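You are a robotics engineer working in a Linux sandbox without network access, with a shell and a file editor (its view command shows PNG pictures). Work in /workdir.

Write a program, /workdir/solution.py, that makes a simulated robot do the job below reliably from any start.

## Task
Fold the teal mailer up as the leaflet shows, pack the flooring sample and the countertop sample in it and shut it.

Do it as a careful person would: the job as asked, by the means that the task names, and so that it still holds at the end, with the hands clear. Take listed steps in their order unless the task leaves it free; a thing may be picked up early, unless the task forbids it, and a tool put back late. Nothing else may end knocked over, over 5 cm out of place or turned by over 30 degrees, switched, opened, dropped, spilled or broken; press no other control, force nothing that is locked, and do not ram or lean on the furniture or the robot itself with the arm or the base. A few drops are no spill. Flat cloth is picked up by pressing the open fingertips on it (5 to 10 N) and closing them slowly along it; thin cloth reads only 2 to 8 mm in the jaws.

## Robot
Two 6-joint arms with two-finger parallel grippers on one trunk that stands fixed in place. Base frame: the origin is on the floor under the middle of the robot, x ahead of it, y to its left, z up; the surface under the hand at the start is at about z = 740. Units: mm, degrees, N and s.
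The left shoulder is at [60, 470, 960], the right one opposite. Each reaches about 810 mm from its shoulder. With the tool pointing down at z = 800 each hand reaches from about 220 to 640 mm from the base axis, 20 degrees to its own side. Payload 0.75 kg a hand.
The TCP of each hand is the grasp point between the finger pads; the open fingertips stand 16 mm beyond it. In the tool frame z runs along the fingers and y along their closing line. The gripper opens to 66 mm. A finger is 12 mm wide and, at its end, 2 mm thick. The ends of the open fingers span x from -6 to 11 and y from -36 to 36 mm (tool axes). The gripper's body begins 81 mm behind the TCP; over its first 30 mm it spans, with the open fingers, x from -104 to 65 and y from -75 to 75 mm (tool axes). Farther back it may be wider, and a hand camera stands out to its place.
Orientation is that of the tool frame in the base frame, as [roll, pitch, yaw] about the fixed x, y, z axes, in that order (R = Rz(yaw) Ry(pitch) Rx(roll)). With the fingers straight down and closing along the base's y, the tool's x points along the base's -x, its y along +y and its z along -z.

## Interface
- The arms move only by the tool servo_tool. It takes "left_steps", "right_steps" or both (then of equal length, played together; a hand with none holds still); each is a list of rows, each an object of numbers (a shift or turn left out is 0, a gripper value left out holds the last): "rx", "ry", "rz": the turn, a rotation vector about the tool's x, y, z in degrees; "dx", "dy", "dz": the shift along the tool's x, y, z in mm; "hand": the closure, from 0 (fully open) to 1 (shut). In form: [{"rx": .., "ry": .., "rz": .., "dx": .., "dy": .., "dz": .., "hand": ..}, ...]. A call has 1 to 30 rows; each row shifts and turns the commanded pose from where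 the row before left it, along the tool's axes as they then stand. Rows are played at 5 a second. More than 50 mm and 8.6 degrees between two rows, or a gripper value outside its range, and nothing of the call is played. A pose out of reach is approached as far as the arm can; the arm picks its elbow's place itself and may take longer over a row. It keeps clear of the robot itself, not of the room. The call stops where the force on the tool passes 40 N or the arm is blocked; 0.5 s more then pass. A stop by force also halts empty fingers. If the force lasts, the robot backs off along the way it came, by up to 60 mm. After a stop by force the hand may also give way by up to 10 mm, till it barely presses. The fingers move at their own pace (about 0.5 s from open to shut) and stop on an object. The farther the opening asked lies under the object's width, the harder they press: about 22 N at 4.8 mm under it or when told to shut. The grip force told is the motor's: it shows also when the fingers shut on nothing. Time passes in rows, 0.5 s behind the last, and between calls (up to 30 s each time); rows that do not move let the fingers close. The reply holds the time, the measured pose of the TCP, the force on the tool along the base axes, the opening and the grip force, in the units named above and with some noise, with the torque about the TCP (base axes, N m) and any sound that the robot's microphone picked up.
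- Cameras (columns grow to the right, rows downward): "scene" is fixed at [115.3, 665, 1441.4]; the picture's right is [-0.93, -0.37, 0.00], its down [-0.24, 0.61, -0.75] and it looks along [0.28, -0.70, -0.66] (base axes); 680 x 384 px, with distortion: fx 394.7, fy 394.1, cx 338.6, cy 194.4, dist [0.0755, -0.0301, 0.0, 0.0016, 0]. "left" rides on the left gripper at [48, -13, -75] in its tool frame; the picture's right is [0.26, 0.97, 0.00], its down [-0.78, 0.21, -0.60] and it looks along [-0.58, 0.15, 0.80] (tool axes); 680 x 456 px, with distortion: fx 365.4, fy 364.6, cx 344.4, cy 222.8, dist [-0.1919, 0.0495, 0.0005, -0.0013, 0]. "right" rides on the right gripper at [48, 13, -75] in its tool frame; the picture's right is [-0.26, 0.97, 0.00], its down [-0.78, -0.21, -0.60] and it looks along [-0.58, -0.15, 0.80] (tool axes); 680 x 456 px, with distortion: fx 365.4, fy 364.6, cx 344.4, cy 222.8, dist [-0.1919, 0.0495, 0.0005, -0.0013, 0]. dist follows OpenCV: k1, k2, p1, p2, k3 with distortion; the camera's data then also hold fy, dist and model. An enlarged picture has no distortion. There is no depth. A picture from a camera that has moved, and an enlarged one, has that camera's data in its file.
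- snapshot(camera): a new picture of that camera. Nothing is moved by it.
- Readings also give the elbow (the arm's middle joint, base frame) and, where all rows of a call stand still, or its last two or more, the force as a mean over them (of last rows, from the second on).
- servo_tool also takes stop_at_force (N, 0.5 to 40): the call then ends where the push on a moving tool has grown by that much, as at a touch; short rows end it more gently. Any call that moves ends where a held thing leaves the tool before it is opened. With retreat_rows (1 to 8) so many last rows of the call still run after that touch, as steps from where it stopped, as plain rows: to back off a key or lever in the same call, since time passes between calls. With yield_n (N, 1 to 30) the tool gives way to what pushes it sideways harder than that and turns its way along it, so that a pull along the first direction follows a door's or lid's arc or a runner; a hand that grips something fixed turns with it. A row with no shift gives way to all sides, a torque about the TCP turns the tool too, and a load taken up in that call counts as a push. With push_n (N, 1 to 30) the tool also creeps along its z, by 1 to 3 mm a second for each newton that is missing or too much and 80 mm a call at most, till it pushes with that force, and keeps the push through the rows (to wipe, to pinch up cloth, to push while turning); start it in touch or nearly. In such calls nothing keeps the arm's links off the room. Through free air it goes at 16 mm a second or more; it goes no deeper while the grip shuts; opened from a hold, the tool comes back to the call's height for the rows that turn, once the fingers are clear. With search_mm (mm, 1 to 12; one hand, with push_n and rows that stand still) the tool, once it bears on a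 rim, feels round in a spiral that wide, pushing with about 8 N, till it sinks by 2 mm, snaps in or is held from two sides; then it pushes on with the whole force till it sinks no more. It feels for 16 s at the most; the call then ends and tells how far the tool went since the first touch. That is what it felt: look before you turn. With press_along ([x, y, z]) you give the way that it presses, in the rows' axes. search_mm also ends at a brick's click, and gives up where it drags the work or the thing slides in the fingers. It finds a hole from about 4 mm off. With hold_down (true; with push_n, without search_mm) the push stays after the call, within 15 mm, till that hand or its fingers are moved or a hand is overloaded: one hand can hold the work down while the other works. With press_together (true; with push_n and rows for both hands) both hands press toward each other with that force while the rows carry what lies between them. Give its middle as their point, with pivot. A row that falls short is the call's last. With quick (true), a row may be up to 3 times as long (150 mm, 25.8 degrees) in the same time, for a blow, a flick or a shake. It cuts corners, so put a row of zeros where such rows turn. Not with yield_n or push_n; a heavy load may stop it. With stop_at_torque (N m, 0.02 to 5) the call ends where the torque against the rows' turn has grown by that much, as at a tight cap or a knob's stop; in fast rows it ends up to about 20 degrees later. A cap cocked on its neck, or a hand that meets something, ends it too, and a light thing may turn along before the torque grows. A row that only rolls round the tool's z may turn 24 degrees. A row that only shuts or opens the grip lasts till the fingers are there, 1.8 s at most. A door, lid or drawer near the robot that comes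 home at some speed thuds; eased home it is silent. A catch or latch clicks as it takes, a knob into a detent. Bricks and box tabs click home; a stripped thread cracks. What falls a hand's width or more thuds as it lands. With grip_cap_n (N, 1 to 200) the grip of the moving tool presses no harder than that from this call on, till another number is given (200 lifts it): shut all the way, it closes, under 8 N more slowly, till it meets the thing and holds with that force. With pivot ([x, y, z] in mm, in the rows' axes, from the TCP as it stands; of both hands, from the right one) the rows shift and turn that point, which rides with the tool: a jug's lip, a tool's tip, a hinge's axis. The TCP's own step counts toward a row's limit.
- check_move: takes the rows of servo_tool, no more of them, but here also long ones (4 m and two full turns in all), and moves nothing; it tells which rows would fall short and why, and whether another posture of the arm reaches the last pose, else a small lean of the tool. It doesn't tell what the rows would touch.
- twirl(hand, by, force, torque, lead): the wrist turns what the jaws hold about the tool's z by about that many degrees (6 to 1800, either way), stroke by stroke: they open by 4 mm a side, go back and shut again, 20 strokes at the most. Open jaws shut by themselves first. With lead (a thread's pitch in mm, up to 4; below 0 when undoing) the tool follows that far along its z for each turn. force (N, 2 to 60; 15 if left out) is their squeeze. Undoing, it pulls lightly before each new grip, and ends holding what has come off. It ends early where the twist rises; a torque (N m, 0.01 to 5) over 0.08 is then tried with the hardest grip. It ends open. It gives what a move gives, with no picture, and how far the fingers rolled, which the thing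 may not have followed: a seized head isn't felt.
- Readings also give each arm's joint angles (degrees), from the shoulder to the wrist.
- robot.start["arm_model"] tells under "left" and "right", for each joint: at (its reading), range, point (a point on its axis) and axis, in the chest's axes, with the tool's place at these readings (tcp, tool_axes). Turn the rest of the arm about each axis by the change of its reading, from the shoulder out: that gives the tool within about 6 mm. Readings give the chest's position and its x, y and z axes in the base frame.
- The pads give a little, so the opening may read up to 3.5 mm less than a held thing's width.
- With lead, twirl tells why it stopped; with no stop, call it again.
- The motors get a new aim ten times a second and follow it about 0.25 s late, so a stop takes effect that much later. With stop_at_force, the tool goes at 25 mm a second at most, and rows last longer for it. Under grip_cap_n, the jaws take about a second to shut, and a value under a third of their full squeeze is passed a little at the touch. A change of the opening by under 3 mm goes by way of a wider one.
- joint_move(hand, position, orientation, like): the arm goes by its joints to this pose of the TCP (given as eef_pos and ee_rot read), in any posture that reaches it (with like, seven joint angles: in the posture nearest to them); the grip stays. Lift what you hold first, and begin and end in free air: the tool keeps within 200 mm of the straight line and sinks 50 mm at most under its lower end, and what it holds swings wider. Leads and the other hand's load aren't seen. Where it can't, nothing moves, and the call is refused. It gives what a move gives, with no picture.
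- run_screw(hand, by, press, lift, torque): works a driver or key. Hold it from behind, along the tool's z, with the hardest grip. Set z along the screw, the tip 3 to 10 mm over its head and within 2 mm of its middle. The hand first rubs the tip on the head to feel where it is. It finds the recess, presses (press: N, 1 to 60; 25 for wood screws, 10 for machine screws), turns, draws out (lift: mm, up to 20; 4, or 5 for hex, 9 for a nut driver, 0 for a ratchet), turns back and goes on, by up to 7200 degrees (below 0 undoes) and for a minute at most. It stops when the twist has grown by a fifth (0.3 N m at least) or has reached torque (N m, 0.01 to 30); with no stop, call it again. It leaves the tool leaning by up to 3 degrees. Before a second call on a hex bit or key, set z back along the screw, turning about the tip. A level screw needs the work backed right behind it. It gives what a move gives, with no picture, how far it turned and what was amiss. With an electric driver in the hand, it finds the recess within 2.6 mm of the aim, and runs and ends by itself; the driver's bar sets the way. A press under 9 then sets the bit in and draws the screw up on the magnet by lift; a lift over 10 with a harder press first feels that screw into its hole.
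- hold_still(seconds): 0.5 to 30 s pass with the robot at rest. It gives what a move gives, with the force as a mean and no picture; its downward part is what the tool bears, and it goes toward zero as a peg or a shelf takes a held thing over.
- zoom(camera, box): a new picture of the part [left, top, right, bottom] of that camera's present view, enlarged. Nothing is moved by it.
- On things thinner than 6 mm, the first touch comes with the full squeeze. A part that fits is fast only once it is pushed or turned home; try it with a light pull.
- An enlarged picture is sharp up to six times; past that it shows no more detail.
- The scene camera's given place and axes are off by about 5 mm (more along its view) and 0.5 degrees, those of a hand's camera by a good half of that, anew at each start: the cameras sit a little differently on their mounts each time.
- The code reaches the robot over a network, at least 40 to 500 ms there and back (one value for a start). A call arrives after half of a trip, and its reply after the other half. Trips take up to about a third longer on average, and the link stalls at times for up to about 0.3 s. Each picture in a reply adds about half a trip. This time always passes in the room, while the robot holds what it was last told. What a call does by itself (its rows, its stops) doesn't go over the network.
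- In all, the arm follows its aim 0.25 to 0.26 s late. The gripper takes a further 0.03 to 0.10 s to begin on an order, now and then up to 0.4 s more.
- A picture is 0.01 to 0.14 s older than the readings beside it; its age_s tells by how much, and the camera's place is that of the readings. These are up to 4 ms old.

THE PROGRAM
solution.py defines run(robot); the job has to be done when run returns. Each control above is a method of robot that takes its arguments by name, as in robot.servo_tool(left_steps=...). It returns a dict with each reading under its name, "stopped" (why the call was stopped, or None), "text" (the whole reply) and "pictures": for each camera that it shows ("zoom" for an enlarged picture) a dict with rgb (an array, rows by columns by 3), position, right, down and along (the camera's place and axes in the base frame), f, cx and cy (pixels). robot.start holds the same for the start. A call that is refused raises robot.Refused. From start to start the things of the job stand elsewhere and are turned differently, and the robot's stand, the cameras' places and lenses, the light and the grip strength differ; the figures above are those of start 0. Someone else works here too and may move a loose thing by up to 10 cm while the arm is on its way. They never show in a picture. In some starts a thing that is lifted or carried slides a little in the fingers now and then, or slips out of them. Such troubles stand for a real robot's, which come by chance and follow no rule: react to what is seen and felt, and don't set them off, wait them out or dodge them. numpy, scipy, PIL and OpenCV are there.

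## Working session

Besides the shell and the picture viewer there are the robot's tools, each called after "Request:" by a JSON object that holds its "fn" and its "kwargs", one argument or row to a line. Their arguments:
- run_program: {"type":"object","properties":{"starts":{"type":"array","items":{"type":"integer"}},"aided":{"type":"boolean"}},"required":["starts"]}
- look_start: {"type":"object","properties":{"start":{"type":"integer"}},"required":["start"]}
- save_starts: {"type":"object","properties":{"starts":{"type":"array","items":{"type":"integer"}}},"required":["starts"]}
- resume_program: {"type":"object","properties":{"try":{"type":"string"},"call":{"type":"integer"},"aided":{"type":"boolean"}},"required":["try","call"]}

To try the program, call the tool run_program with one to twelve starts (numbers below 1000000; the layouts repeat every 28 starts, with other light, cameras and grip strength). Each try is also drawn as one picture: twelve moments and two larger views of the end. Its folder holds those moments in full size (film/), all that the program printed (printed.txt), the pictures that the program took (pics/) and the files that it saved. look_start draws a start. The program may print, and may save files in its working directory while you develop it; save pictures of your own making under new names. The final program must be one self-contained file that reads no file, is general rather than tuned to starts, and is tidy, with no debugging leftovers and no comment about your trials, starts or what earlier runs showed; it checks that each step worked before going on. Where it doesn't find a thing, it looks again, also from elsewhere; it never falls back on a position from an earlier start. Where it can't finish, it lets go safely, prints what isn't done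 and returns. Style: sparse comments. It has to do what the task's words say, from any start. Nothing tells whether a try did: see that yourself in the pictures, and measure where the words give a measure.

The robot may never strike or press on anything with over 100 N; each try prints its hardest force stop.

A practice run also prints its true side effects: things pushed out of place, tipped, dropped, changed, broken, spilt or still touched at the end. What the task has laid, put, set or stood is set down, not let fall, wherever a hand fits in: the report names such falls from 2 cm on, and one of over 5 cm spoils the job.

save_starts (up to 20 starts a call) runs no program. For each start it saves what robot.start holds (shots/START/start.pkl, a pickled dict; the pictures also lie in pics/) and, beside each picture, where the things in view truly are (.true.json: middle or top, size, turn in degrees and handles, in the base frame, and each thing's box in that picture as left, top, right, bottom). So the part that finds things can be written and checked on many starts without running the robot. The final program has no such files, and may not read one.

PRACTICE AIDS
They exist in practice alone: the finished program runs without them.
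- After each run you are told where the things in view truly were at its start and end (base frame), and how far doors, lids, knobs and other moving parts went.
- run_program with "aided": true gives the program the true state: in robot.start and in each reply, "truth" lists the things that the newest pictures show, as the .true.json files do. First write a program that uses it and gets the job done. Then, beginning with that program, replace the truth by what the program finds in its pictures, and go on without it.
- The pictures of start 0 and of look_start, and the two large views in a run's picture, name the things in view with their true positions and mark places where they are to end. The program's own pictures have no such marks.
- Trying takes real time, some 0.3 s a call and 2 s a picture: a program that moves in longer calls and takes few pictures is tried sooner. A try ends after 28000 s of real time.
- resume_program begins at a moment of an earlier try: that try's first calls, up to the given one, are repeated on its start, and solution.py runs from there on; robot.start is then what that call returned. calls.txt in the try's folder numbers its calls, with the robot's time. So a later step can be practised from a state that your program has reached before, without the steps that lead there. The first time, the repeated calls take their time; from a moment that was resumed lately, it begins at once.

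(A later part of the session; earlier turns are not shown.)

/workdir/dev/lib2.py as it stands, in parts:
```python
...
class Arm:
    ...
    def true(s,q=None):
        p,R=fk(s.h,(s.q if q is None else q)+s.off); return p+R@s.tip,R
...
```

```bash
cd /workdir; ls; ls dev; wc -l dev/*.py; ls runs | tail -5
```

```text
dev
pics
runs
shots
solution.py
start0
D4.pkl
a1.py
a2.py
a3.py
a4.py
a5.py
a6.py
a7.py
a8.py
a9.py
b1.py
b2.py
b3.py
blank.png
dry.py
e1.py
e10.py
e11.py
e2.py
e3.py
e4.py
e5.py
e5b.py
e6.py
e7.py
e8.py
e9.py
geo.py
lib0.py
lib1.py
lib2.py
mk.py
mont.py
ov.py
ov0.png
ov1.png
p1.py
q.py
s1.py
s2.py
s3.py
s9.py
t.png
    8 dev/a1.py
   12 dev/a2.py
   18 dev/a3.py
   19 dev/a4.py
   22 dev/a5.py
   14 dev/a6.py
    8 dev/a7.py
   20 dev/a8.py
   12 dev/a9.py
   20 dev/b1.py
   22 dev/b2.py
   12 dev/b3.py
   50 dev/dry.py
   23 dev/e1.py
   15 dev/e10.py
   16 dev/e11.py
   19 dev/e2.py
   13 dev/e3.py
   14 dev/e4.py
   16 dev/e5.py
   14 dev/e5b.py
   12 dev/e6.py
   14 dev/e7.py
   14 dev/e8.py
    6 dev/e9.py
   89 dev/geo.py
   54 dev/lib0.py
  144 dev/lib1.py
  169 dev/lib2.py
    7 dev/mk.py
   12 dev/mont.py
   16 dev/ov.py
   28 dev/p1.py
   11 dev/q.py
  103 dev/s1.py
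   23 dev/s2.py
   20 dev/s3.py
    2 dev/s9.py
 1091 total
043_start4
044_start4
045_start4
046_start4
047_start4
```

```bash
cd /workdir; cat dev/lib2.py
```

```text
import numpy as np, cv2, time, pickle
from scipy.spatial.transform import Rotation as Rot
np.set_printoptions(precision=1,suppress=True,linewidth=200)
SIDE={'left':1,'right':-1}
FLANGE=np.array([[0,0,1],[0,1,0],[-1,0,0.]])
def unit(v):
    v=np.asarray(v,float); return v/np.linalg.norm(v)
def rot(axis,deg): return Rot.from_rotvec(unit(axis)*np.radians(deg)).as_matrix()
def frame(z,x=None,y=None):
    z=unit(z)
    if x is not None:
        x=np.asarray(x,float); x=unit(x-z*(x@z)); y=np.cross(z,x)
    else:
        y=np.asarray(y,float); y=unit(y-z*(y@z)); x=np.cross(y,z)
    return np.c_[x,y,z]
def Rx(a): c,s=np.cos(a),np.sin(a); return np.array([[1,0,0],[0,c,-s],[0,s,c]])
def Ry(a): c,s=np.cos(a),np.sin(a); return np.array([[c,0,s],[0,1,0],[-s,0,c]])
def Rz(a): c,s=np.cos(a),np.sin(a); return np.array([[c,-s,0],[s,c,0],[0,0,1]])
def fk(side,q):
    sg=SIDE[side]; q=np.radians(q)
    R=Rz(-sg*q[0])@Ry(q[1]); p=np.array([60,470*sg,960.])+R@[59.55,0,300]
    R=R@Ry(q[2]-np.pi/2); p=p+R[:,0]*300
    R=R@Rx(-sg*q[3])@Ry(q[4])@Rx(-sg*q[5])
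    return p+R[:,0]*199.8,R@FLANGE
def ik(side,p,R,near):
    sg=SIDE[side]
    w=p-R[:,2]*199.8-[60,470*sg,960]; a=np.arctan2(w[1],w[0]); r=np.hypot(w[0],w[1]); L1=np.hypot(59.55,300); off=np.arctan2(59.55,300)
    d=np.hypot(r,w[2]); e=np.arccos(np.clip((d*d-L1*L1-9e4)/(600*L1),-1,1))
    q2=np.arctan2(r,w[2])-np.arctan2(300*np.sin(e),L1+300*np.cos(e))-off; q3=e+off
    M=(Rz(a)@Ry(q2+q3-np.pi/2)).T@R@FLANGE.T
    b=np.arccos(np.clip(M[0,0],-1,1)); a4=np.arctan2(M[1,0],-M[2,0]); a6=np.arctan2(M[0,1],M[0,2])
    c=[np.degrees([-sg*a,q2,q3,-sg*x,y,-sg*z]) for x,y,z in ((a4,b,a6),(a4+np.pi,-b,a6+np.pi))]
    c=[near+(k-near+180)%360-180 for k in c]
    return min(c,key=lambda k:np.abs(k-near).sum())
def pose(r,h): return np.array(r[h+'_eef_pos'],float), Rot.from_euler('xyz',r[h+'_ee_rot'],degrees=True).as_matrix()
LOG=[]
GIVE=np.array([.2,.2,.16,.8,.42,1.])
TIP=np.array([5.5,0,16.])
def gravity(q):
    q=np.radians(q); a=q[1]+q[2]-np.pi/2
    r1=59.55*np.cos(q[1])+300*np.sin(q[1]); r2=300*np.cos(a); r3=75*(np.cos(a)*np.cos(q[4])-np.sin(a)*np.sin(q[4])*np.cos(q[3]))
    g3=.75*r2/2+.95*(r2+r3)
    return np.array([0,(.48+1.7)*r1+g3,g3,0,0,0])*.00981
def lag(q):
    g=gravity(q); return g*[0,.16,.13,0,0,0],np.array([.2,.42,.2,.22,.3,.25])+.1*np.abs(g)
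class Arm:
    def __init__(s,h,r):
        s.h=h; s.tip=TIP.copy(); s.off=np.zeros(6); s.read(r); s.cmd=(pose(r,h)[0]+[0,0,8],np.diag([-1.,1,-1])); s.qc=s.q.copy(); s.qd=s.q.copy(); s.slack=np.zeros(6); s.bias=np.zeros(6); s.load=np.zeros(6); s.grip=1-r[h+'_finger_gap']/66.1; s.grip=float(np.clip(s.grip,0,1))
    def read(s,r):
        s.q=ik(s.h,*pose(r,s.h),np.array(r[s.h+'_joint angles'])[[0,1,3,4,5,6]]); s.F=np.array(r[s.h+'_contact_force']); s.gap=r[s.h+'_finger_gap']
    def true(s,q=None):
        p,R=fk(s.h,(s.q if q is None else q)+s.off); return p+R@s.tip,R
    def joints(s,p,R): return ik(s.h,p-R@s.tip,R,s.qd+s.off)-s.off
    def jac(s,q=None):
        q=s.q if q is None else q; p=s.true(q)[0]
        return np.array([(s.true(q+d*.01)[0]-p)/np.radians(.01) for d in np.eye(6)]).T
    def rebase(s):
        p=s.true()[0]; s.qd=s.joints(p,s.true(s.qd)[1]); return p
    def resync(s):
        sag,band=lag(s.q); s.cmd=fk(s.h,s.q+s.slack*band-sag+s.load); s.bias=np.zeros(6)
    def row(s,qc=None):
        if qc is None: sag,band=lag(s.qd); qc=s.qd+s.slack*band-sag+s.load+s.bias
        p,R=fk(s.h,qc); p0,R0=s.cmd; d=R0.T@(p-p0); w=np.degrees(Rot.from_matrix(R0.T@R).as_rotvec()); s.cmd=(p,R); s.qc=qc
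        return dict(dx=d[0],dy=d[1],dz=d[2],rx=w[0],ry=w[1],rz=w[2],hand=s.grip)
    def rows(s,way,step,turn):
        out=[]; p,R=s.true(s.qd)
        for w in way:
            p1=np.asarray(w[0],float); R1=R if w[1] is None else w[1]
            g0=s.grip; g1=w[2] if len(w)>2 and w[2] is not None else g0
            swing=Rot.align_vectors(R1[:,2],R[:,2])[0].as_rotvec(); twist=Rot.from_matrix((Rot.from_rotvec(swing).as_matrix()@R).T@R1).as_rotvec()[2]
            end=s.qd[5]-SIDE[s.h]*np.degrees(twist); goal=ik(s.h,p1-R1@s.tip,R1,np.r_[s.qd[:5],end])[5]
            if abs(goal)>180: twist+=2*np.pi*np.sign(goal)*SIDE[s.h]
            n=int(max(1,np.ceil(np.linalg.norm(p1-p)/step),np.ceil(np.degrees(np.hypot(np.linalg.norm(swing),twist))/turn)))
            for t in np.arange(1,n+1)/n:
                q=s.joints(p+(p1-p)*t,Rot.from_rotvec(swing*t).as_matrix()@R@Rz(twist*t)); s.grip=float(g0+(g1-g0)*t)
                load=s.load if len(w)<4 else GIVE*(s.jac(q).T@np.asarray(w[3],float))/1000
                s.slack=np.clip(s.slack+(q-s.qd+(load-s.load)*((load-s.load)*load>0))/.12,-1,1); s.qd=q; s.load=load
                out.append(s.row())
            p,R=p1,R1
        return out
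def split(r):
    d=np.array([r.get(k,0) for k in ('dx','dy','dz')]); w=np.array([r.get(k,0) for k in ('rx','ry','rz')]); n=int(max(np.linalg.norm(d)/49,np.linalg.norm(w)/8.5))+1
    T=Rot.from_rotvec(np.radians(w)/n)
    return [dict(zip(('dx','dy','dz','rx','ry','rz'),[*(T**-i).apply(d)/n,*w/n]),hand=r['hand']) for i in range(n)]
class Bot:
    def __init__(s,robot):
        s.n=0; s.z={}; s.robot=robot; s.r=robot.start; s.a={h:Arm(h,s.r) for h in SIDE}
    def play(s,rows,rest=0,**kw):
        rows={h:[x for r in v for x in split(r)] for h,v in rows.items()}
        n=max(map(len,rows.values()))+rest
        for h in rows: rows[h]+=[dict(hand=s.a[h].grip)]*(n-len(rows[h]))
        for i in range(0,n,30):
            s.n+=1; s.r=s.robot.servo_tool(**{h+'_steps':v[i:i+30] for h,v in rows.items()},**kw)
            extra=[l for l in s.r['text'].split('\n') if not l.startswith(('t:','stop','left_','right_','chest','left joints','right joints'))]
            if s.r['stopped'] or extra: print('  !!',s.r['stopped'],extra)
            assert 'out of reach' not in s.r['text']
            if s.r['stopped']: break
        for h,a in s.a.items():
            a.read(s.r)
            if s.r['stopped'] and h in rows: a.cmd=pose(s.r,h); a.qc=a.q.copy(); a.qd=a.q.copy(); a.slack=np.zeros(6); a.load=np.zeros(6)
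        LOG.append(('state',s.n,pickle.dumps(({h:vars(a) for h,a in s.a.items()},s.c,s.M,s.z))))
        LOG.append(('go',{h:a.cmd for h,a in s.a.items()},{k:v for k,v in s.r.items() if k!='pictures'}))
        return s.r
    def go(s,left=None,right=None,step=30,turn=5.5,rest=0,**kw):
        return s.play({h:s.a[h].rows(w,step,turn) for h,w in (('left',left),('right',right)) if w is not None},rest,**kw)
    def settle(s,*hs,tol=.8,n=4):
        for _ in range(n):
            rows={}
            for h in hs:
                a=s.a[h]
                if np.linalg.norm(a.true()[0]-a.true(a.qd)[0])>tol:
                    e=a.qd-a.q; m=np.abs(e)>.06; same=a.slack*np.sign(e)>.6
                    a.bias=a.bias+e*m*np.where(same,1,.5); a.slack=np.where(m,np.sign(e),a.slack); rows[h]=[a.row()]
            if not rows: break
            s.play(rows)
    def touch(s,h,d=(0,0,-1),far=20,step=1.5,rise=4):
        a=s.a[h]; d=unit(d); p,R=a.true(a.qd); base=[]
        for k in range(1,int(far/step)+1):
            s.go(**{h:[(p+d*k*step,R)]}); f=-a.F@d
            if len(base)>=2 and f>np.median(base[-3:])+rise:
                a.qd=a.q.copy(); return a.true()[0]
            base.append(f)
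    def calm(s,h,keep=0):
        s.a[h].slack=s.a[h].slack*keep; s.play({h:[s.a[h].row()]})
    def press(s,h,F):
        s.go(**{h:[(*s.a[h].true(s.a[h].qd),None,F)]})
    def place(s,r):
        m=thing(r,'teal mailer')
        if m and m['tilt']<5: s.c=np.array([*m['centre'][:2],740.]); s.M=rot((0,0,1),m['yaw'])
    def show(s,h,tag=''):
        a=s.a[h]; p,R=a.true(); c,C=a.true(a.qd)
        f=lambda v:'(%s)'%' '.join('%.1f'%x for x in v); print(s.n,tag,h[0],'tip',f(s.local(p)),'e',f(s.M.T@(p-c)),'F',f(s.M.T@a.F),angles(s.r),*(['gap',a.gap] if 1<a.gap<64 else []))
    def F(s,z,**k): return frame(s.M@z,**{a:s.M@v for a,v in k.items()})
    def local(s,p): return s.M.T@(p-s.c)
    def world(s,u,v,z): return s.c+s.M@[u,v,z]
    def snap(s,cam,tag=''):
        s.n+=1; r=s.robot.snapshot(camera=cam); LOG.append(('pic',tag,cam,r['pictures'][cam],{k:v for k,v in s.r.items() if k!='pictures'},r.get('truth'))); return r
    def zoom(s,cam,box,tag=''):
        s.n+=1; r=s.robot.zoom(camera=cam,box=[int(b) for b in box]); LOG.append(('zoom',tag,cam,r['pictures']['zoom'],{k:v for k,v in s.r.items() if k!='pictures'},r.get('truth'))); return r
    def watch(s,P=None,size=330):
        c=s.robot.start['pictures'].get('scene',SCENE) if 'pictures' in s.robot.start else SCENE
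        q=np.array([c['right'],c['down'],c['along']])@((s.world(0,30,40) if P is None else P)-c['position']); x,y=q[:2]/q[2]*c['f']+[c['cx'],c['cy']]; w=size/2/q[2]*c['f']
        r=s.zoom('scene',[max(0,x-w),max(0,y-w*.6),min(679,x+w),min(383,y+w*.6)]); print('   ',angles(r)); return r
SCENE=None
def angles(r):
    T=r.get('truth') or []; m=thing(r,'teal mailer')
    short=lambda n:''.join(w[0] for w in n.split()[2:])+('g' if n.endswith('wing') else '')
    return ('M%d,%d,%d/%d/%d '%(*m['centre'],m['yaw'],m['tilt']) if m else '')+' '.join(sorted(f"{short(t['name'])}={t['now']:.0f}" for t in T if 'now' in t and 'mailer' in t['name'] and abs(t['now'])>.5))
def thing(r,name):
    for t in r.get('truth') or []:
        if t['name']==name: return t
def start4(robot):
    global SCENE
    SCENE=dict(SCENE4)
    b=Bot(robot); b.c=np.array([339,38,740.]); b.M=rot((0,0,1),-88.8)
    b.a['left'].off=np.array([1.1,.4,-.6,-1.9,-.6,-.2]); b.a['right'].off=np.array([-.4,1.1,-1.1,0,1.4,-3.7])
    if RESUME:
        b.n,st=RESUME; A,b.c,b.M,b.z=pickle.loads(st)
        for h in A:
            a=b.a[h]; vars(a).update(A[h]); p=a.true()[0]; a.read(robot.start) if RESUME[0] and 'truth' in robot.start and robot.start['t']>1 else 0
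            if np.linalg.norm(a.true()[0]-p)>6: print('resync',h,a.true()[0]-p); a.resync()
    return b
RESUME=None
def run(robot):
    t0=time.time()
    try: main(robot)
    except Exception as e: import traceback; print('FAIL',repr(e),[(f.name,f.lineno) for f in traceback.extract_tb(e.__traceback__)][2:])
    finally: print('real',round(time.time()-t0)); pickle.dump(LOG,open('log.pkl','wb'))
SCENE4={k:np.array(v) for k,v in {'position': [249.2, -635.4, 1550.5], 'right': [0.9766, -0.2153, 0.0], 'down': [-0.1613, -0.7319, -0.662], 'along': [0.1425, 0.6465, -0.7495], 'f': 371.8, 'cx': 338.6, 'cy': 194.4} .items()}
```

```bash
cd /workdir; cat dev/s1.py
```

```text
DRY=False
HAND={1:'right',-1:'left'}
UP=np.array([0,0,1.]); FREE=(0,0,0)
def cs(a): return np.cos(np.radians(a)),np.sin(np.radians(a))
def ang(b,name):
    t=thing(b.r,'teal mailer '+name); return t['now'] if t else -99
def land(b,force=8,step=2.5,**start):
    go=dict(start); k=0
    P={h:b.a[h].true(b.a[h].qd) for h in start}
    while go and k<10:
        k+=1; z={h:b.a[h].true()[0][2] for h in go}
        b.go(**{h:[(P[h][0]-UP*k*step,P[h][1])] for h in go})
        go={h:1 for h in go if k==1 or z[h]-b.a[h].true()[0][2]>.45*step}
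    b.go(**{h:[(b.a[h].rebase(),None,None,-force*UP)] for h in start})
def holdpose(b,s,lean=30):
    c,n=cs(lean); return frame((0,s*n,-c),x=(-1,0,0))
def leaning(b,s,lean):
    c,n=cs(lean); return b.F((-s*n,0,-c),x=(0,-1,0))
def hold(b,spots,force=18,lean=30,pose=holdpose):
    for s in spots: b.a[HAND[s]].tip=TIP.copy()
    b.go(**{HAND[s]:[(b.world(*uv,90),pose(b,s,lean),1,FREE),(b.world(*uv,7),None)] for s,uv in spots.items()})
    land(b,force,**{HAND[s]:1 for s in spots})
    if force>10:
        for s in spots: b.calm(HAND[s])
def lift(b,*hs,z=90):
    w={}
    for h in hs:
        p,R=b.a[h].true(b.a[h].qd); w[h]=[(p+3*UP,R,None,FREE),(np.array((p[0],p[1],740+z)),R)]
    b.go(**w)
def park(b,s,x=330,y=230,z=900):
    b.a[HAND[s]].tip=TIP.copy(); b.go(**{HAND[s]:[((x,-s*y,z),holdpose(b,s,20),None,FREE)]})
def drag(b,c,yaw):
    for _ in range(3):
        if np.linalg.norm(b.c[:2]-c)<10 and abs(np.degrees(np.arctan2(b.M[1,0],b.M[0,0]))-yaw)<4: return
        slide(b,c,yaw)
def slide(b,c,yaw,v=35):
    hold(b,{1:(125,v),-1:(-125,v)},9,15)
    uv={h:b.local(b.a[h].true()[0]) for h in SIDE}; y0=np.degrees(np.arctan2(b.M[1,0],b.M[0,0])); c0=b.c; c=np.array([*c,740.])
    n=int(2+abs(yaw-y0)/8)
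    b.go(**{h:[(c0+(c-c0)*t+rot(UP,y0+(yaw-y0)*t)@uv[h],None,None,-9*UP) for t in np.arange(1,n+1)/n] for h in SIDE},step=10)
    lift(b,'left','right'); b.c=c; b.M=rot(UP,yaw); b.place(b.r); print(b.n,'drag',angles(b.r))
FLAP={'tuck flap':(1,(42,231),(0,1),59,0),'front wall':(1,(55,-56.6),(0,-1),65,0)}
for s,w in HAND.items():
    FLAP.update({w+' lid wing':(s,(s*81.8,186),(s,0),54.7,0),w+' back ear':(s,(s*90,82),(s,0),50.2,0),w+' inner wall':(s,(s*165,0),(s,0),61,0)})
def strain(a,p,R):
    q=ik(a.h,p,R,np.array([40,30,70,0,60,60.])); d=np.linalg.norm(p-R[:,2]*199.8-[60,470*SIDE[a.h],960])
    return (max(0,d-540)/15)**2+(max(0,30-q[4])/8)**2+(max(0,abs(q[5])-150)/15)**2
class Flap:
    def __init__(f,b,name,lean=0,m=1):
        s,H,n,f.L,_=FLAP[name]; f.h=HAND[s]; f.H=b.world(*H,0); f.n=b.M@[*n,0]
        side=b.M@((0,-1,0) if n[0] else (s,0,0)); c,k=cs(lean)
        f.R0=frame(-c*UP-k*side,x=m*side); f.sg=np.sign(f.R0[:,1]@f.n); f.x=5.5+5*m*np.sign(lean); f.lean=lean
    @staticmethod
    def best(b,name,keys,prefer=0,m=1):
        def cost(f):
            a=b.a[f.h]; return max(strain(a,f.at(x,0)-f.R(t)@[5.5,f.sg*33,16],f.R(t)) for x,t in keys(f.L))
        return min(((cost(f)+((k-prefer)/20)**2,k,f) for k in range(-20,41,5) for f in [Flap(b,name,k,m)]),key=lambda c:c[:2])[2]
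    def R(f,tilt): return rot(np.cross(UP,f.n),tilt)@f.R0
    def at(f,a,z): return f.H+a*f.n+z*UP
def pry(b,name,top=30,cap=11,down=21,push=4,wait=10):
    b.place(b.r); f=Flap.best(b,name,lambda L:[(L+8,6),(L-10,-top)]); h=f.h; a=b.a[h]; edge=np.array([f.x,f.sg*33,16]); back=edge*[1,-1,1]; a.tip=edge; load=-down*UP
    b.go(**{h:[(f.at(f.L+9,70),f.R(6),0,FREE),(f.at(f.L+9,b.z.get(h,0)+4),None)]}); land(b,12,**{h:1}); E=a.true()[0]; b.z[name]=b.z[h]=E[2]-740
    a.tip=back; P=E+f.R(2.6)@(back-edge); b.go(**{h:[(P,f.R(2.6),0,-12*UP),(P,f.R(-1.5),0,-12*UP)]}); err=np.degrees((a.true()[0][2]-E[2]-2.6)/67)
    a.tip=edge; b.go(**{h:[(E,f.R(6+err),0,-6*UP),(E-f.n*18,None,0,-6*UP-3*f.n)]},step=5); E=a.rebase()
    a.tip=back; P=E+f.R(2.6+err)@(back-edge); b.go(**{h:[(P,f.R(2.6+err),0,-12*UP),(P,f.R(2+err),0,load)]})
    b.go(**{h:[(P-f.n*k,None,k/33,load-push*f.n) for k in range(4)]+[(P-f.n*3,None,1)]},rest=2,grip_cap_n=cap); g=a.gap
    a.tip=np.array([f.x,-f.sg*(g/2+1),16]); P=a.rebase(); out=[]
    for t in ((top/3,top*2/3,top) if SLOW else (top,)):
        b.go(**{h:[(P,f.R(-t),1,load-push*f.n)]},turn=2.5,rest=(t==top)*wait); out.append('%.0f g%.1f'%(ang(b,name),a.gap))
    b.go(**{h:[(P,None,0,-3*UP),(P,None,0,FREE),(P+15*UP,None),(P+80*UP,f.R(0))]})
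    print(b.n,name,f.lean,'z %.1f err %.1f gap %.1f'%(E[2]-740,err,g),out,angles(b.r)); assert DRY or ang(b,name)>3
SLOW=True
def crease(length,t,r): return .074*length*(min(t,12)+.38*max(0,t-12))/r
CREASE={'tuck flap':154,'front wall':180,'left lid wing':109,'right lid wing':109,'left back ear':60,'right back ear':60}
def fold(b,name,wait,tilt=8,lean=0,end=176,slow=10):
    b.place(b.r); f=Flap.best(b,name,lambda L:[(L+6,tilt),(12-L,tilt)],lean,-1 if lean else 1); h=f.h; a=b.a[h]; a.tip=np.array([f.x,f.sg*33,16]); L=f.L; z=b.z.get(name,b.z[h]); R=f.R(tilt); c,k=cs(tilt); r=L-12
    arc=lambda t,r=r:f.at(r*cs(t)[0],z+2+r*cs(t)[1])
    push=lambda t:crease(CREASE[name],t,r)*(UP*cs(t)[0]-f.n*cs(t)[1])
    way=[(f.at(L*cs(t)[0]-3-12*k,z+max(2,L*cs(t)[1]-12*c)),R,0,-f.n*crease(CREASE[name],t,r)*(t>10)) for t in range(10,76-tilt,8)]+[(arc(t),R,0,push(t)) for t in np.linspace(85-tilt,end,10)]
    b.go(**{h:[(f.at(L+7,80),R,0,FREE),(f.at(L+7,z+3),R)]})
    b.go(**{h:way},step=slow); t=ang(b,name); b.show(h,'flat')
    b.n+=1; b.r=b.robot.hold_still(seconds=wait); t1=ang(b,name)
    b.go(**{h:[(arc(t),R,0,push(t)*max(0,t-110)/70) for t in range(end-16,79,-15)]+[(arc(75,L+8),R,0,FREE),(arc(80,L+45),R)]},step=20)
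    print(b.n,name,f.lean,'flat %.0f %.0f'%(t,t1),angles(b.r)); assert DRY or t>100
def s_drag1(b): b.place(b.r); drag(b,(260,-15),-106); park(b,-1)
def s_pryR(b):
    pry(b,'right lid wing'); pry(b,'right back ear',cap=8)
def s_pryT(b): pry(b,'tuck flap')
def s_foldR(b):
    b.place(b.r); hold(b,{-1:(-60,-10)},20); fold(b,'right back ear',5); lift(b,'left',z=20); hold(b,{-1:(-65,85)},20); fold(b,'right lid wing',8); lift(b,'left')
def s_foldT(b):
    b.place(b.r); hold(b,{-1:(-45,156)},22,32); fold(b,'tuck flap',8,2,lean=20); lift(b,'left'); park(b,-1)
def s_drag2(b): b.place(b.r); drag(b,(345,20),-64); park(b,1)
def s_pryL(b):
    pry(b,'left lid wing'); pry(b,'left back ear',cap=8)
def s_foldL(b):
    b.place(b.r); hold(b,{1:(60,-10)},20); fold(b,'left back ear',5); lift(b,'right',z=20); hold(b,{1:(45,45)},20); fold(b,'left lid wing',8); b.watch(); lift(b,'right')
def s_pryF(b): park(b,-1); pry(b,'front wall',24,12,20,3,15)
def s_foldF(b): b.place(b.r); hold(b,{-1:(-45,15)},23,32,leaning); fold(b,'front wall',8,5,lean=15,end=144,slow=2.5); lift(b,'left')
def steps(robot,*names):
    b=start4(robot)
    for n in names: print('==',n,'from call',b.n); globals()['s_'+n](b)
    print('== end',b.n)
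```

```bash
cd /workdir; cat dev/s2.py dev/s3.py dev/mk.py dev/dry.py
```

```text
def s_drag3(b): b.place(b.r); drag(b,(348,0),-90)
def grip(b,h,value,cap=200,rest=3):
    b.a[h].grip=float(value); b.play({h:[b.a[h].row()]},rest=rest,grip_cap_n=cap)
def across(b,s,lean,tilt=0):
    c,k=cs(lean); return rot(b.M[:,0],tilt)@b.F((-s*k,0,-c),x=(-s,0,0))
def wallhold(b,s,u,tilt=5):
    h=HAND[s]; a=b.a[h]; a.tip=TIP.copy(); R=across(b,s,28,tilt); c,k=cs(tilt); P=b.world(u,-56.6-42*k,b.z[h]+42*c)
    b.go(**{h:[(P+60*UP-R[:,2]*30,R,.35,FREE),(P-R[:,2]*35,R),(P,R)]}); grip(b,h,1)
    b.go(**{h:[(a.rebase(),None,1,-16*UP)]}); b.calm(h); b.show(h,'wall')
def letgo(b,h,value=.4,far=60):
    a=b.a[h]; p,R=a.true(a.qd); b.go(**{h:[(p,R,None,FREE),(p,R,value),(p,R),(p,R),(p-R[:,2]*far,R)]})
def frontear(b,s):
    b.place(b.r); h=HAND[s]; a=b.a[h]; a.tip=TIP.copy(); R=across(b,s,15,4); r=35; z=b.z[h]+28
    def at(t,gap=None,dz=0):
        u,v=r*np.array(cs(t)); gap=max(0,v+10) if gap is None else gap
        return b.world(s*(90+u),-59+v-gap/2,z+dz),R,1-gap/66
    b.go(**{h:[(*at(-70,0,70),FREE),at(-70)]})
    for ts in ((-55,-40,-25,-10,5,20,35,50),(60,75,90,105),(120,130,140)):
        b.go(**{h:[(*at(t),crease(60,max(0,t),r)*(b.M@[-s*cs(t)[1],cs(t)[0],0])*(t<125)) for t in ts]},step=12); b.show(h,'ear')
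    b.go(**{h:[at(150,20),at(162,10),(at(180,0)[0]+b.M@[0,1.5,0],R,1)]},rest=25); b.show(h,'pinch')
    b.go(**{h:[at(160,18),at(140),at(120),at(100),at(85),at(85,None,70)]},step=15); b.show(h,'done')
def s_earR(b): b.place(b.r); wallhold(b,-1,-45); frontear(b,1); letgo(b,'left'); b.watch()
def s_earL(b): b.place(b.r); park(b,-1); wallhold(b,1,40); frontear(b,-1); letgo(b,'right'); b.watch()
def s_dragA(b): b.place(b.r); drag(b,(305,0),-90)
def s_dragB(b): b.place(b.r); drag(b,(384,0),-90)
def s_backR(b): park(b,-1); pry(b,'right back ear',cap=8); b.place(b.r); hold(b,{-1:(-50,10)},20); fold(b,'right back ear',6); lift(b,'left')
def s_backL(b): park(b,1); pry(b,'left back ear',cap=8); b.place(b.r); hold(b,{1:(50,10)},20); fold(b,'left back ear',6); lift(b,'right')
def along(b,lean,tilt=0,m=1):
    c,k=cs(lean); return rot(b.M[:,1],tilt)@b.F((0,k,-c),x=(0,-m,0))
def earpoint(b,s,t,a,d,u=88):
    c,k=cs(t); return b.world(s*u,56.6+a*c-d*k,b.z[HAND[s]]+1.5+a*k+d*c)
def swing(b,s,up,out,start,end,lean,m):
    h=HAND[s]; a=b.a[h]; a.tip=TIP.copy(); at=lambda t:earpoint(b,s,t,up,out,86); R=lambda t:along(b,lean+t-end,0,m)
    b.go(**{h:[(at(start)+40*UP-R(start)[:,2]*30,R(start),.55,FREE),(at(start)-R(start)[:,2]*30,None),(at(start),None)]}); b.settle(h); grip(b,h,1); b.show(h,'pinch')
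    off=a.true()[0]-at(start); load=lambda t:-UP*np.interp(t,(0,60,90),(5,12,16))
    for ks in np.array_split(np.linspace(start,end,13)[1:],3):
        b.go(**{h:[(at(k)+off,R(k),1,load(k)) for k in ks]},step=2.5,turn=2.5); b.show(h,'raise')
    return lambda k:(at(k)+off,R(k),1)
def stroke(b,start,end,lean):
    b.place(b.r); at=swing(b,-1,14,34,start,end,lean,1); rest=.65*(end-12)
    b.n+=1; b.r=b.robot.hold_still(seconds=4); b.show('left','held')
    b.go(left=[(*at(t),-UP*(t-rest)/3) for t in np.linspace(end,rest+8,4)[1:]],step=5); letgo(b,'left',.55,45); b.show('left','off')
def s_raise1(b): park(b,1); stroke(b,0,58,38); stroke(b,29,86,34)
import sys,pickle,glob
src=open('dev/lib2.py').read()+''.join(open(f).read() for f in sorted(glob.glob('dev/s[0-9].py')))
src+=f"def main(robot): steps(robot,*{sys.argv[1].split(',')})\n"
if len(sys.argv)>2:
    d=glob.glob(f'runs/{int(sys.argv[2]):03d}_*')[0]; st=[l for l in pickle.load(open(d+'/log.pkl','rb')) if l[0]=='state' and l[1]<=int(sys.argv[3])][-1]
    src+=f'RESUME=({int(sys.argv[3])},{st[2]!r})\n'; print(d,st[1])
open('solution.py','w').write(src)
"""python3 dev/dry.py : run solution.py on a kinematic fake; prints per step the least margins"""
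import sys,pickle,numpy as np,builtins
sys.path.insert(0,'.'); import solution as S
from scipy.spatial.transform import Rotation as Rot
st=pickle.load(open('shots/4/start.pkl','rb'))
RANGE={h:np.array(st['arm_model'][h]['range'])[[0,1,3,4,5,6]] for h in S.SIDE}
def grid(x,y,z): return np.array([[a,b,c] for a in np.linspace(*x) for b in np.linspace(*y) for c in np.linspace(*z)])
BODY=np.r_[grid((-20,25,3),(-75,75,7),(-111,-81,2)),grid((-104,65,8),(-30,30,3),(-111,-81,2)),grid((-40,40,3),(-35,35,3),(-230,-111,5))]
class Fake:
    def __init__(s):
        s.start=dict(st); s.start['truth']=[]; s.cmd={}; s.q={}; s.g={}; s.m={}; s.t=0; s.calls=0
    def attach(s,b):
        s.b=b
        for h,a in b.a.items(): s.cmd[h]=a.cmd; s.q[h]=a.q.copy(); s.g[h]=a.grip
    def note(s,k,v):
        if v<s.m.get(k,(1e9,))[0]: s.m[k]=(v,s.b.n)
    def reply(s):
        r=dict(stopped=None,text='t:',truth=[],pictures={'zoom':None,'left':None,'right':None,'scene':None})
        for h in S.SIDE:
            p,R=S.fk(h,s.q[h]); r[h+'_eef_pos']=p; r[h+'_ee_rot']=Rot.from_matrix(R).as_euler('xyz',degrees=True); r[h+'_joint angles']=np.insert(s.q[h],2,0); r[h+'_contact_force']=np.zeros(3); r[h+'_finger_force']=0; r[h+'_finger_gap']=66*(1-s.g[h]) if s.g[h]<1 or not s.cap else 60.
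        return r
    cap=False
    def servo_tool(s,left_steps=None,right_steps=None,**kw):
        s.calls+=1; s.cap=kw.get('grip_cap_n',200)<10; W={h:w for h,w in (('left',left_steps),('right',right_steps)) if w}
        for i in range(len(next(iter(W.values())))):
            s.t+=.2
            for h,w in W.items():
                r=w[i]; p,R=s.cmd[h]; d=np.array([r.get(k,0) for k in ('dx','dy','dz')]); t=np.array([r.get(k,0) for k in ('rx','ry','rz')])
                s.note('row',min(50-np.linalg.norm(d),(8.6-np.linalg.norm(t))*5))
                p=p+R@d; R=R@Rot.from_rotvec(np.radians(t)).as_matrix(); s.cmd[h]=(p,R); s.g[h]=r.get('hand',s.g[h]); a=s.b.a[h]
                s.note(h[0]+'reach',603-np.linalg.norm(p-R[:,2]*199.8-[60,470*S.SIDE[h],960]))
                q=S.ik(h,p,R,s.q[h]); s.note(h[0]+'dq',25-np.abs(q-s.q[h]).max()); lim=np.minimum(q-RANGE[h][:,0],RANGE[h][:,1]-q); s.note(h[0]+'lim%d'%(lim.argmin()+1),lim.min()); s.note(h[0]+'q5',abs(q[4]))
                q=q+S.lag(q)[0]-a.slack*S.lag(q)[1]-a.load; P,Q=a.true(q)
                if P[2]<740: q=a.joints(P+[0,0,740-P[2]],Q)
                s.q[h]=q
            B={}
            for h in S.SIDE:
                p,R=S.fk(h,s.q[h]+s.b.a[h].off); B[h]=p+BODY@R.T
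                s.note(h[0]+'low',B[h][:,2].min()-740); s.note(h[0]+'plate',np.maximum(B[h][:,0]-178,B[h][:,2]-833).min())
            s.note('hands',np.linalg.norm(B['left'][:,None]-B['right'],axis=2).min())
        return s.reply()
    def hold_still(s,seconds): s.t+=seconds; return s.reply()
    def zoom(s,**k): return s.reply()
    snapshot=zoom
f=Fake(); real=builtins.print
b=S.start4(f); f.attach(b); S.print=lambda *a,**k:None; S.DRY=True
LIM=dict(reach=25,dq=5,lim=12,q5=15,low=35,plate=20,hands=35,row=0)
for n in sys.argv[1].split(','):
    f.m={}; t=f.t; c=b.n; getattr(S,'s_'+n)(b)
    real(n,'calls',c,b.n,'%.0fs'%(f.t-t),' '.join('%s=%.0f@%d'%(k,*v) for k,v in f.m.items() if v[0]<[x for j,x in LIM.items() if j in k][0]))
```

```bash
cd /workdir; ls start0/pics shots/4 shots/4/pics runs/047_start4 runs/047_start4/film pics | head -80; python3 -c "
import json,glob
for f in glob.glob('shots/4/pics/*scene*.true.json'):
    d=json.load(open(f))
    for t in (d if isinstance(d,list) else d.get('things',d)): print(t)
"
```

```text
pics:

runs/047_start4:
calls.txt
film
film.png
log.pkl
printed.txt
solution.py

runs/047_start4/film:
00_118s.png
01_125s.png
02_132s.png
03_141s.png
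04_149s.png
05_158s.png
06_158s.png
07_167s.png
08_176s.png
09_187s.png
10_201s.png
11_211s.png

shots/4:
pics
start.pkl

shots/4/pics:
000_left.json
000_left.png
000_left.true.json
000_right.json
000_right.png
000_right.true.json
000_scene.json
000_scene.png
000_scene.true.json

start0/pics:
000_left.json
000_left.png
000_right.json
000_right.png
000_scene.json
000_scene.png
{'name': 'teal mailer', 'centre': [339.0, 38.0, 741.0], 'size': [186.0, 113.0, 3.0], 'yaw': -89.0, 'tilt': 0, 'foot_top_z': [740.0, 743.0], 'box': [295, 177, 347, 233]}
{'name': 'flooring sample', 'centre': [428.0, -337.0, 748.0], 'size': [100.0, 48.0, 16.0], 'yaw': 99.0, 'tilt': 0, 'foot_top_z': [740.0, 756.0], 'box': [372, 299, 413, 351]}
{'name': 'teal mailer inside', 'top': [343.0, 38.0, 743.0], 'size': [142.0, 86.0], 'yaw': -89.0}
{'name': 'countertop sample', 'centre': [332.0, 350.0, 748.0], 'size': [85.0, 52.0, 17.0], 'yaw': 54.0, 'tilt': 0, 'foot_top_z': [740.0, 757.0], 'box': [291, 124, 307, 144]}
{'name': 'teal mailer left back ear', 'centre': [425.0, 155.0, 741.0], 'handles': [[421.0, 174.0, 741.0]], 'moves': 'turns', 'axis': [1.0, 0.01, 0.0], 'pivot': [427.0, 129.0, 741.0], 'now': 0.0, 'shut_open': [90.0, 0.0], 'box': [331, 166, 353, 176]}
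{'name': 'teal mailer left wall top', 'centre': [337.0, 200.0, 741.0], 'moves': 'turns', 'axis': [1.0, 0.01, 0.0], 'pivot': [337.0, 197.0, 741.0], 'now': 0.0, 'shut_open': [90.0, 0.0], 'box': [293, 162, 317, 168]}
{'name': 'teal mailer left inner wall', 'centre': [336.0, 235.0, 741.0], 'handles': [[336.0, 260.0, 741.0]], 'moves': 'turns', 'axis': [1.0, 0.01, 0.0], 'pivot': [337.0, 203.0, 741.0], 'now': 0.0, 'shut_open': [90.0, 0.0], 'box': [290, 148, 322, 166]}
{'name': 'teal mailer left outer wall', 'centre': [337.0, 164.0, 741.0], 'moves': 'turns', 'axis': [1.0, 0.01, 0.0], 'pivot': [338.0, 132.0, 741.0], 'now': -0.0, 'shut_open': [90.0, 0.0], 'box': [291, 164, 332, 183]}
{'name': 'teal mailer left lid wing', 'centre': [514.0, 147.0, 741.0], 'handles': [[525.0, 171.0, 741.0]], 'moves': 'turns', 'axis': [1.0, 0.01, 0.0], 'pivot': [513.0, 123.0, 741.0], 'now': 0.0, 'shut_open': [90.0, 0.0], 'box': [355, 159, 387, 175]}
{'name': 'teal mailer right wall top', 'centre': [341.0, -124.0, 741.0], 'moves': 'turns', 'axis': [-1.0, -0.01, 0.0], 'pivot': [341.0, -120.0, 741.0], 'now': 0.0, 'shut_open': [90.0, 0.0], 'box': [311, 245, 353, 255]}
{'name': 'teal mailer back wall', 'centre': [428.0, 40.0, 741.0], 'moves': 'turns', 'axis': [0.01, -1.0, 0.0], 'pivot': [395.0, 39.0, 741.0], 'now': -0.0, 'shut_open': [90.0, 0.0], 'box': [335, 174, 371, 225]}
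{'name': 'teal mailer right outer wall', 'centre': [341.0, -88.0, 741.0], 'moves': 'turns', 'axis': [-1.0, -0.01, 0.0], 'pivot': [340.0, -55.0, 741.0], 'now': -0.0, 'shut_open': [90.0, 0.0], 'box': [306, 225, 354, 255]}
{'name': 'teal mailer right inner wall', 'centre': [342.0, -159.0, 741.0], 'handles': [[342.0, -183.0, 741.0]], 'moves': 'turns', 'axis': [-1.0, -0.01, 0.0], 'pivot': [341.0, -127.0, 741.0], 'now': 0.0, 'shut_open': [90.0, 0.0], 'box': [312, 247, 359, 278]}
{'name': 'teal mailer left front ear', 'centre': [250.0, 152.0, 741.0], 'handles': [[253.0, 172.0, 741.0]], 'moves': 'turns', 'axis': [1.0, 0.01, 0.0], 'pivot': [248.0, 127.0, 741.0], 'now': -0.0, 'shut_open': [90.0, 0.0], 'box': [273, 172, 294, 187]}
{'name': 'teal mailer lid', 'centre': [515.0, 41.0, 741.0], 'moves': 'turns', 'axis': [0.01, -1.0, 0.0], 'pivot': [460.0, 40.0, 741.0], 'now': -0.0, 'shut_open': [90.0, 0.0], 'box': [355, 169, 408, 218]}
{'name': 'teal mailer right front ear', 'centre': [253.0, -78.0, 741.0], 'handles': [[257.0, -97.0, 741.0]], 'moves': 'turns', 'axis': [-1.0, -0.01, 0.0], 'pivot': [250.0, -53.0, 741.0], 'now': -0.0, 'shut_open': [90.0, 0.0], 'box': [282, 232, 308, 252]}
```

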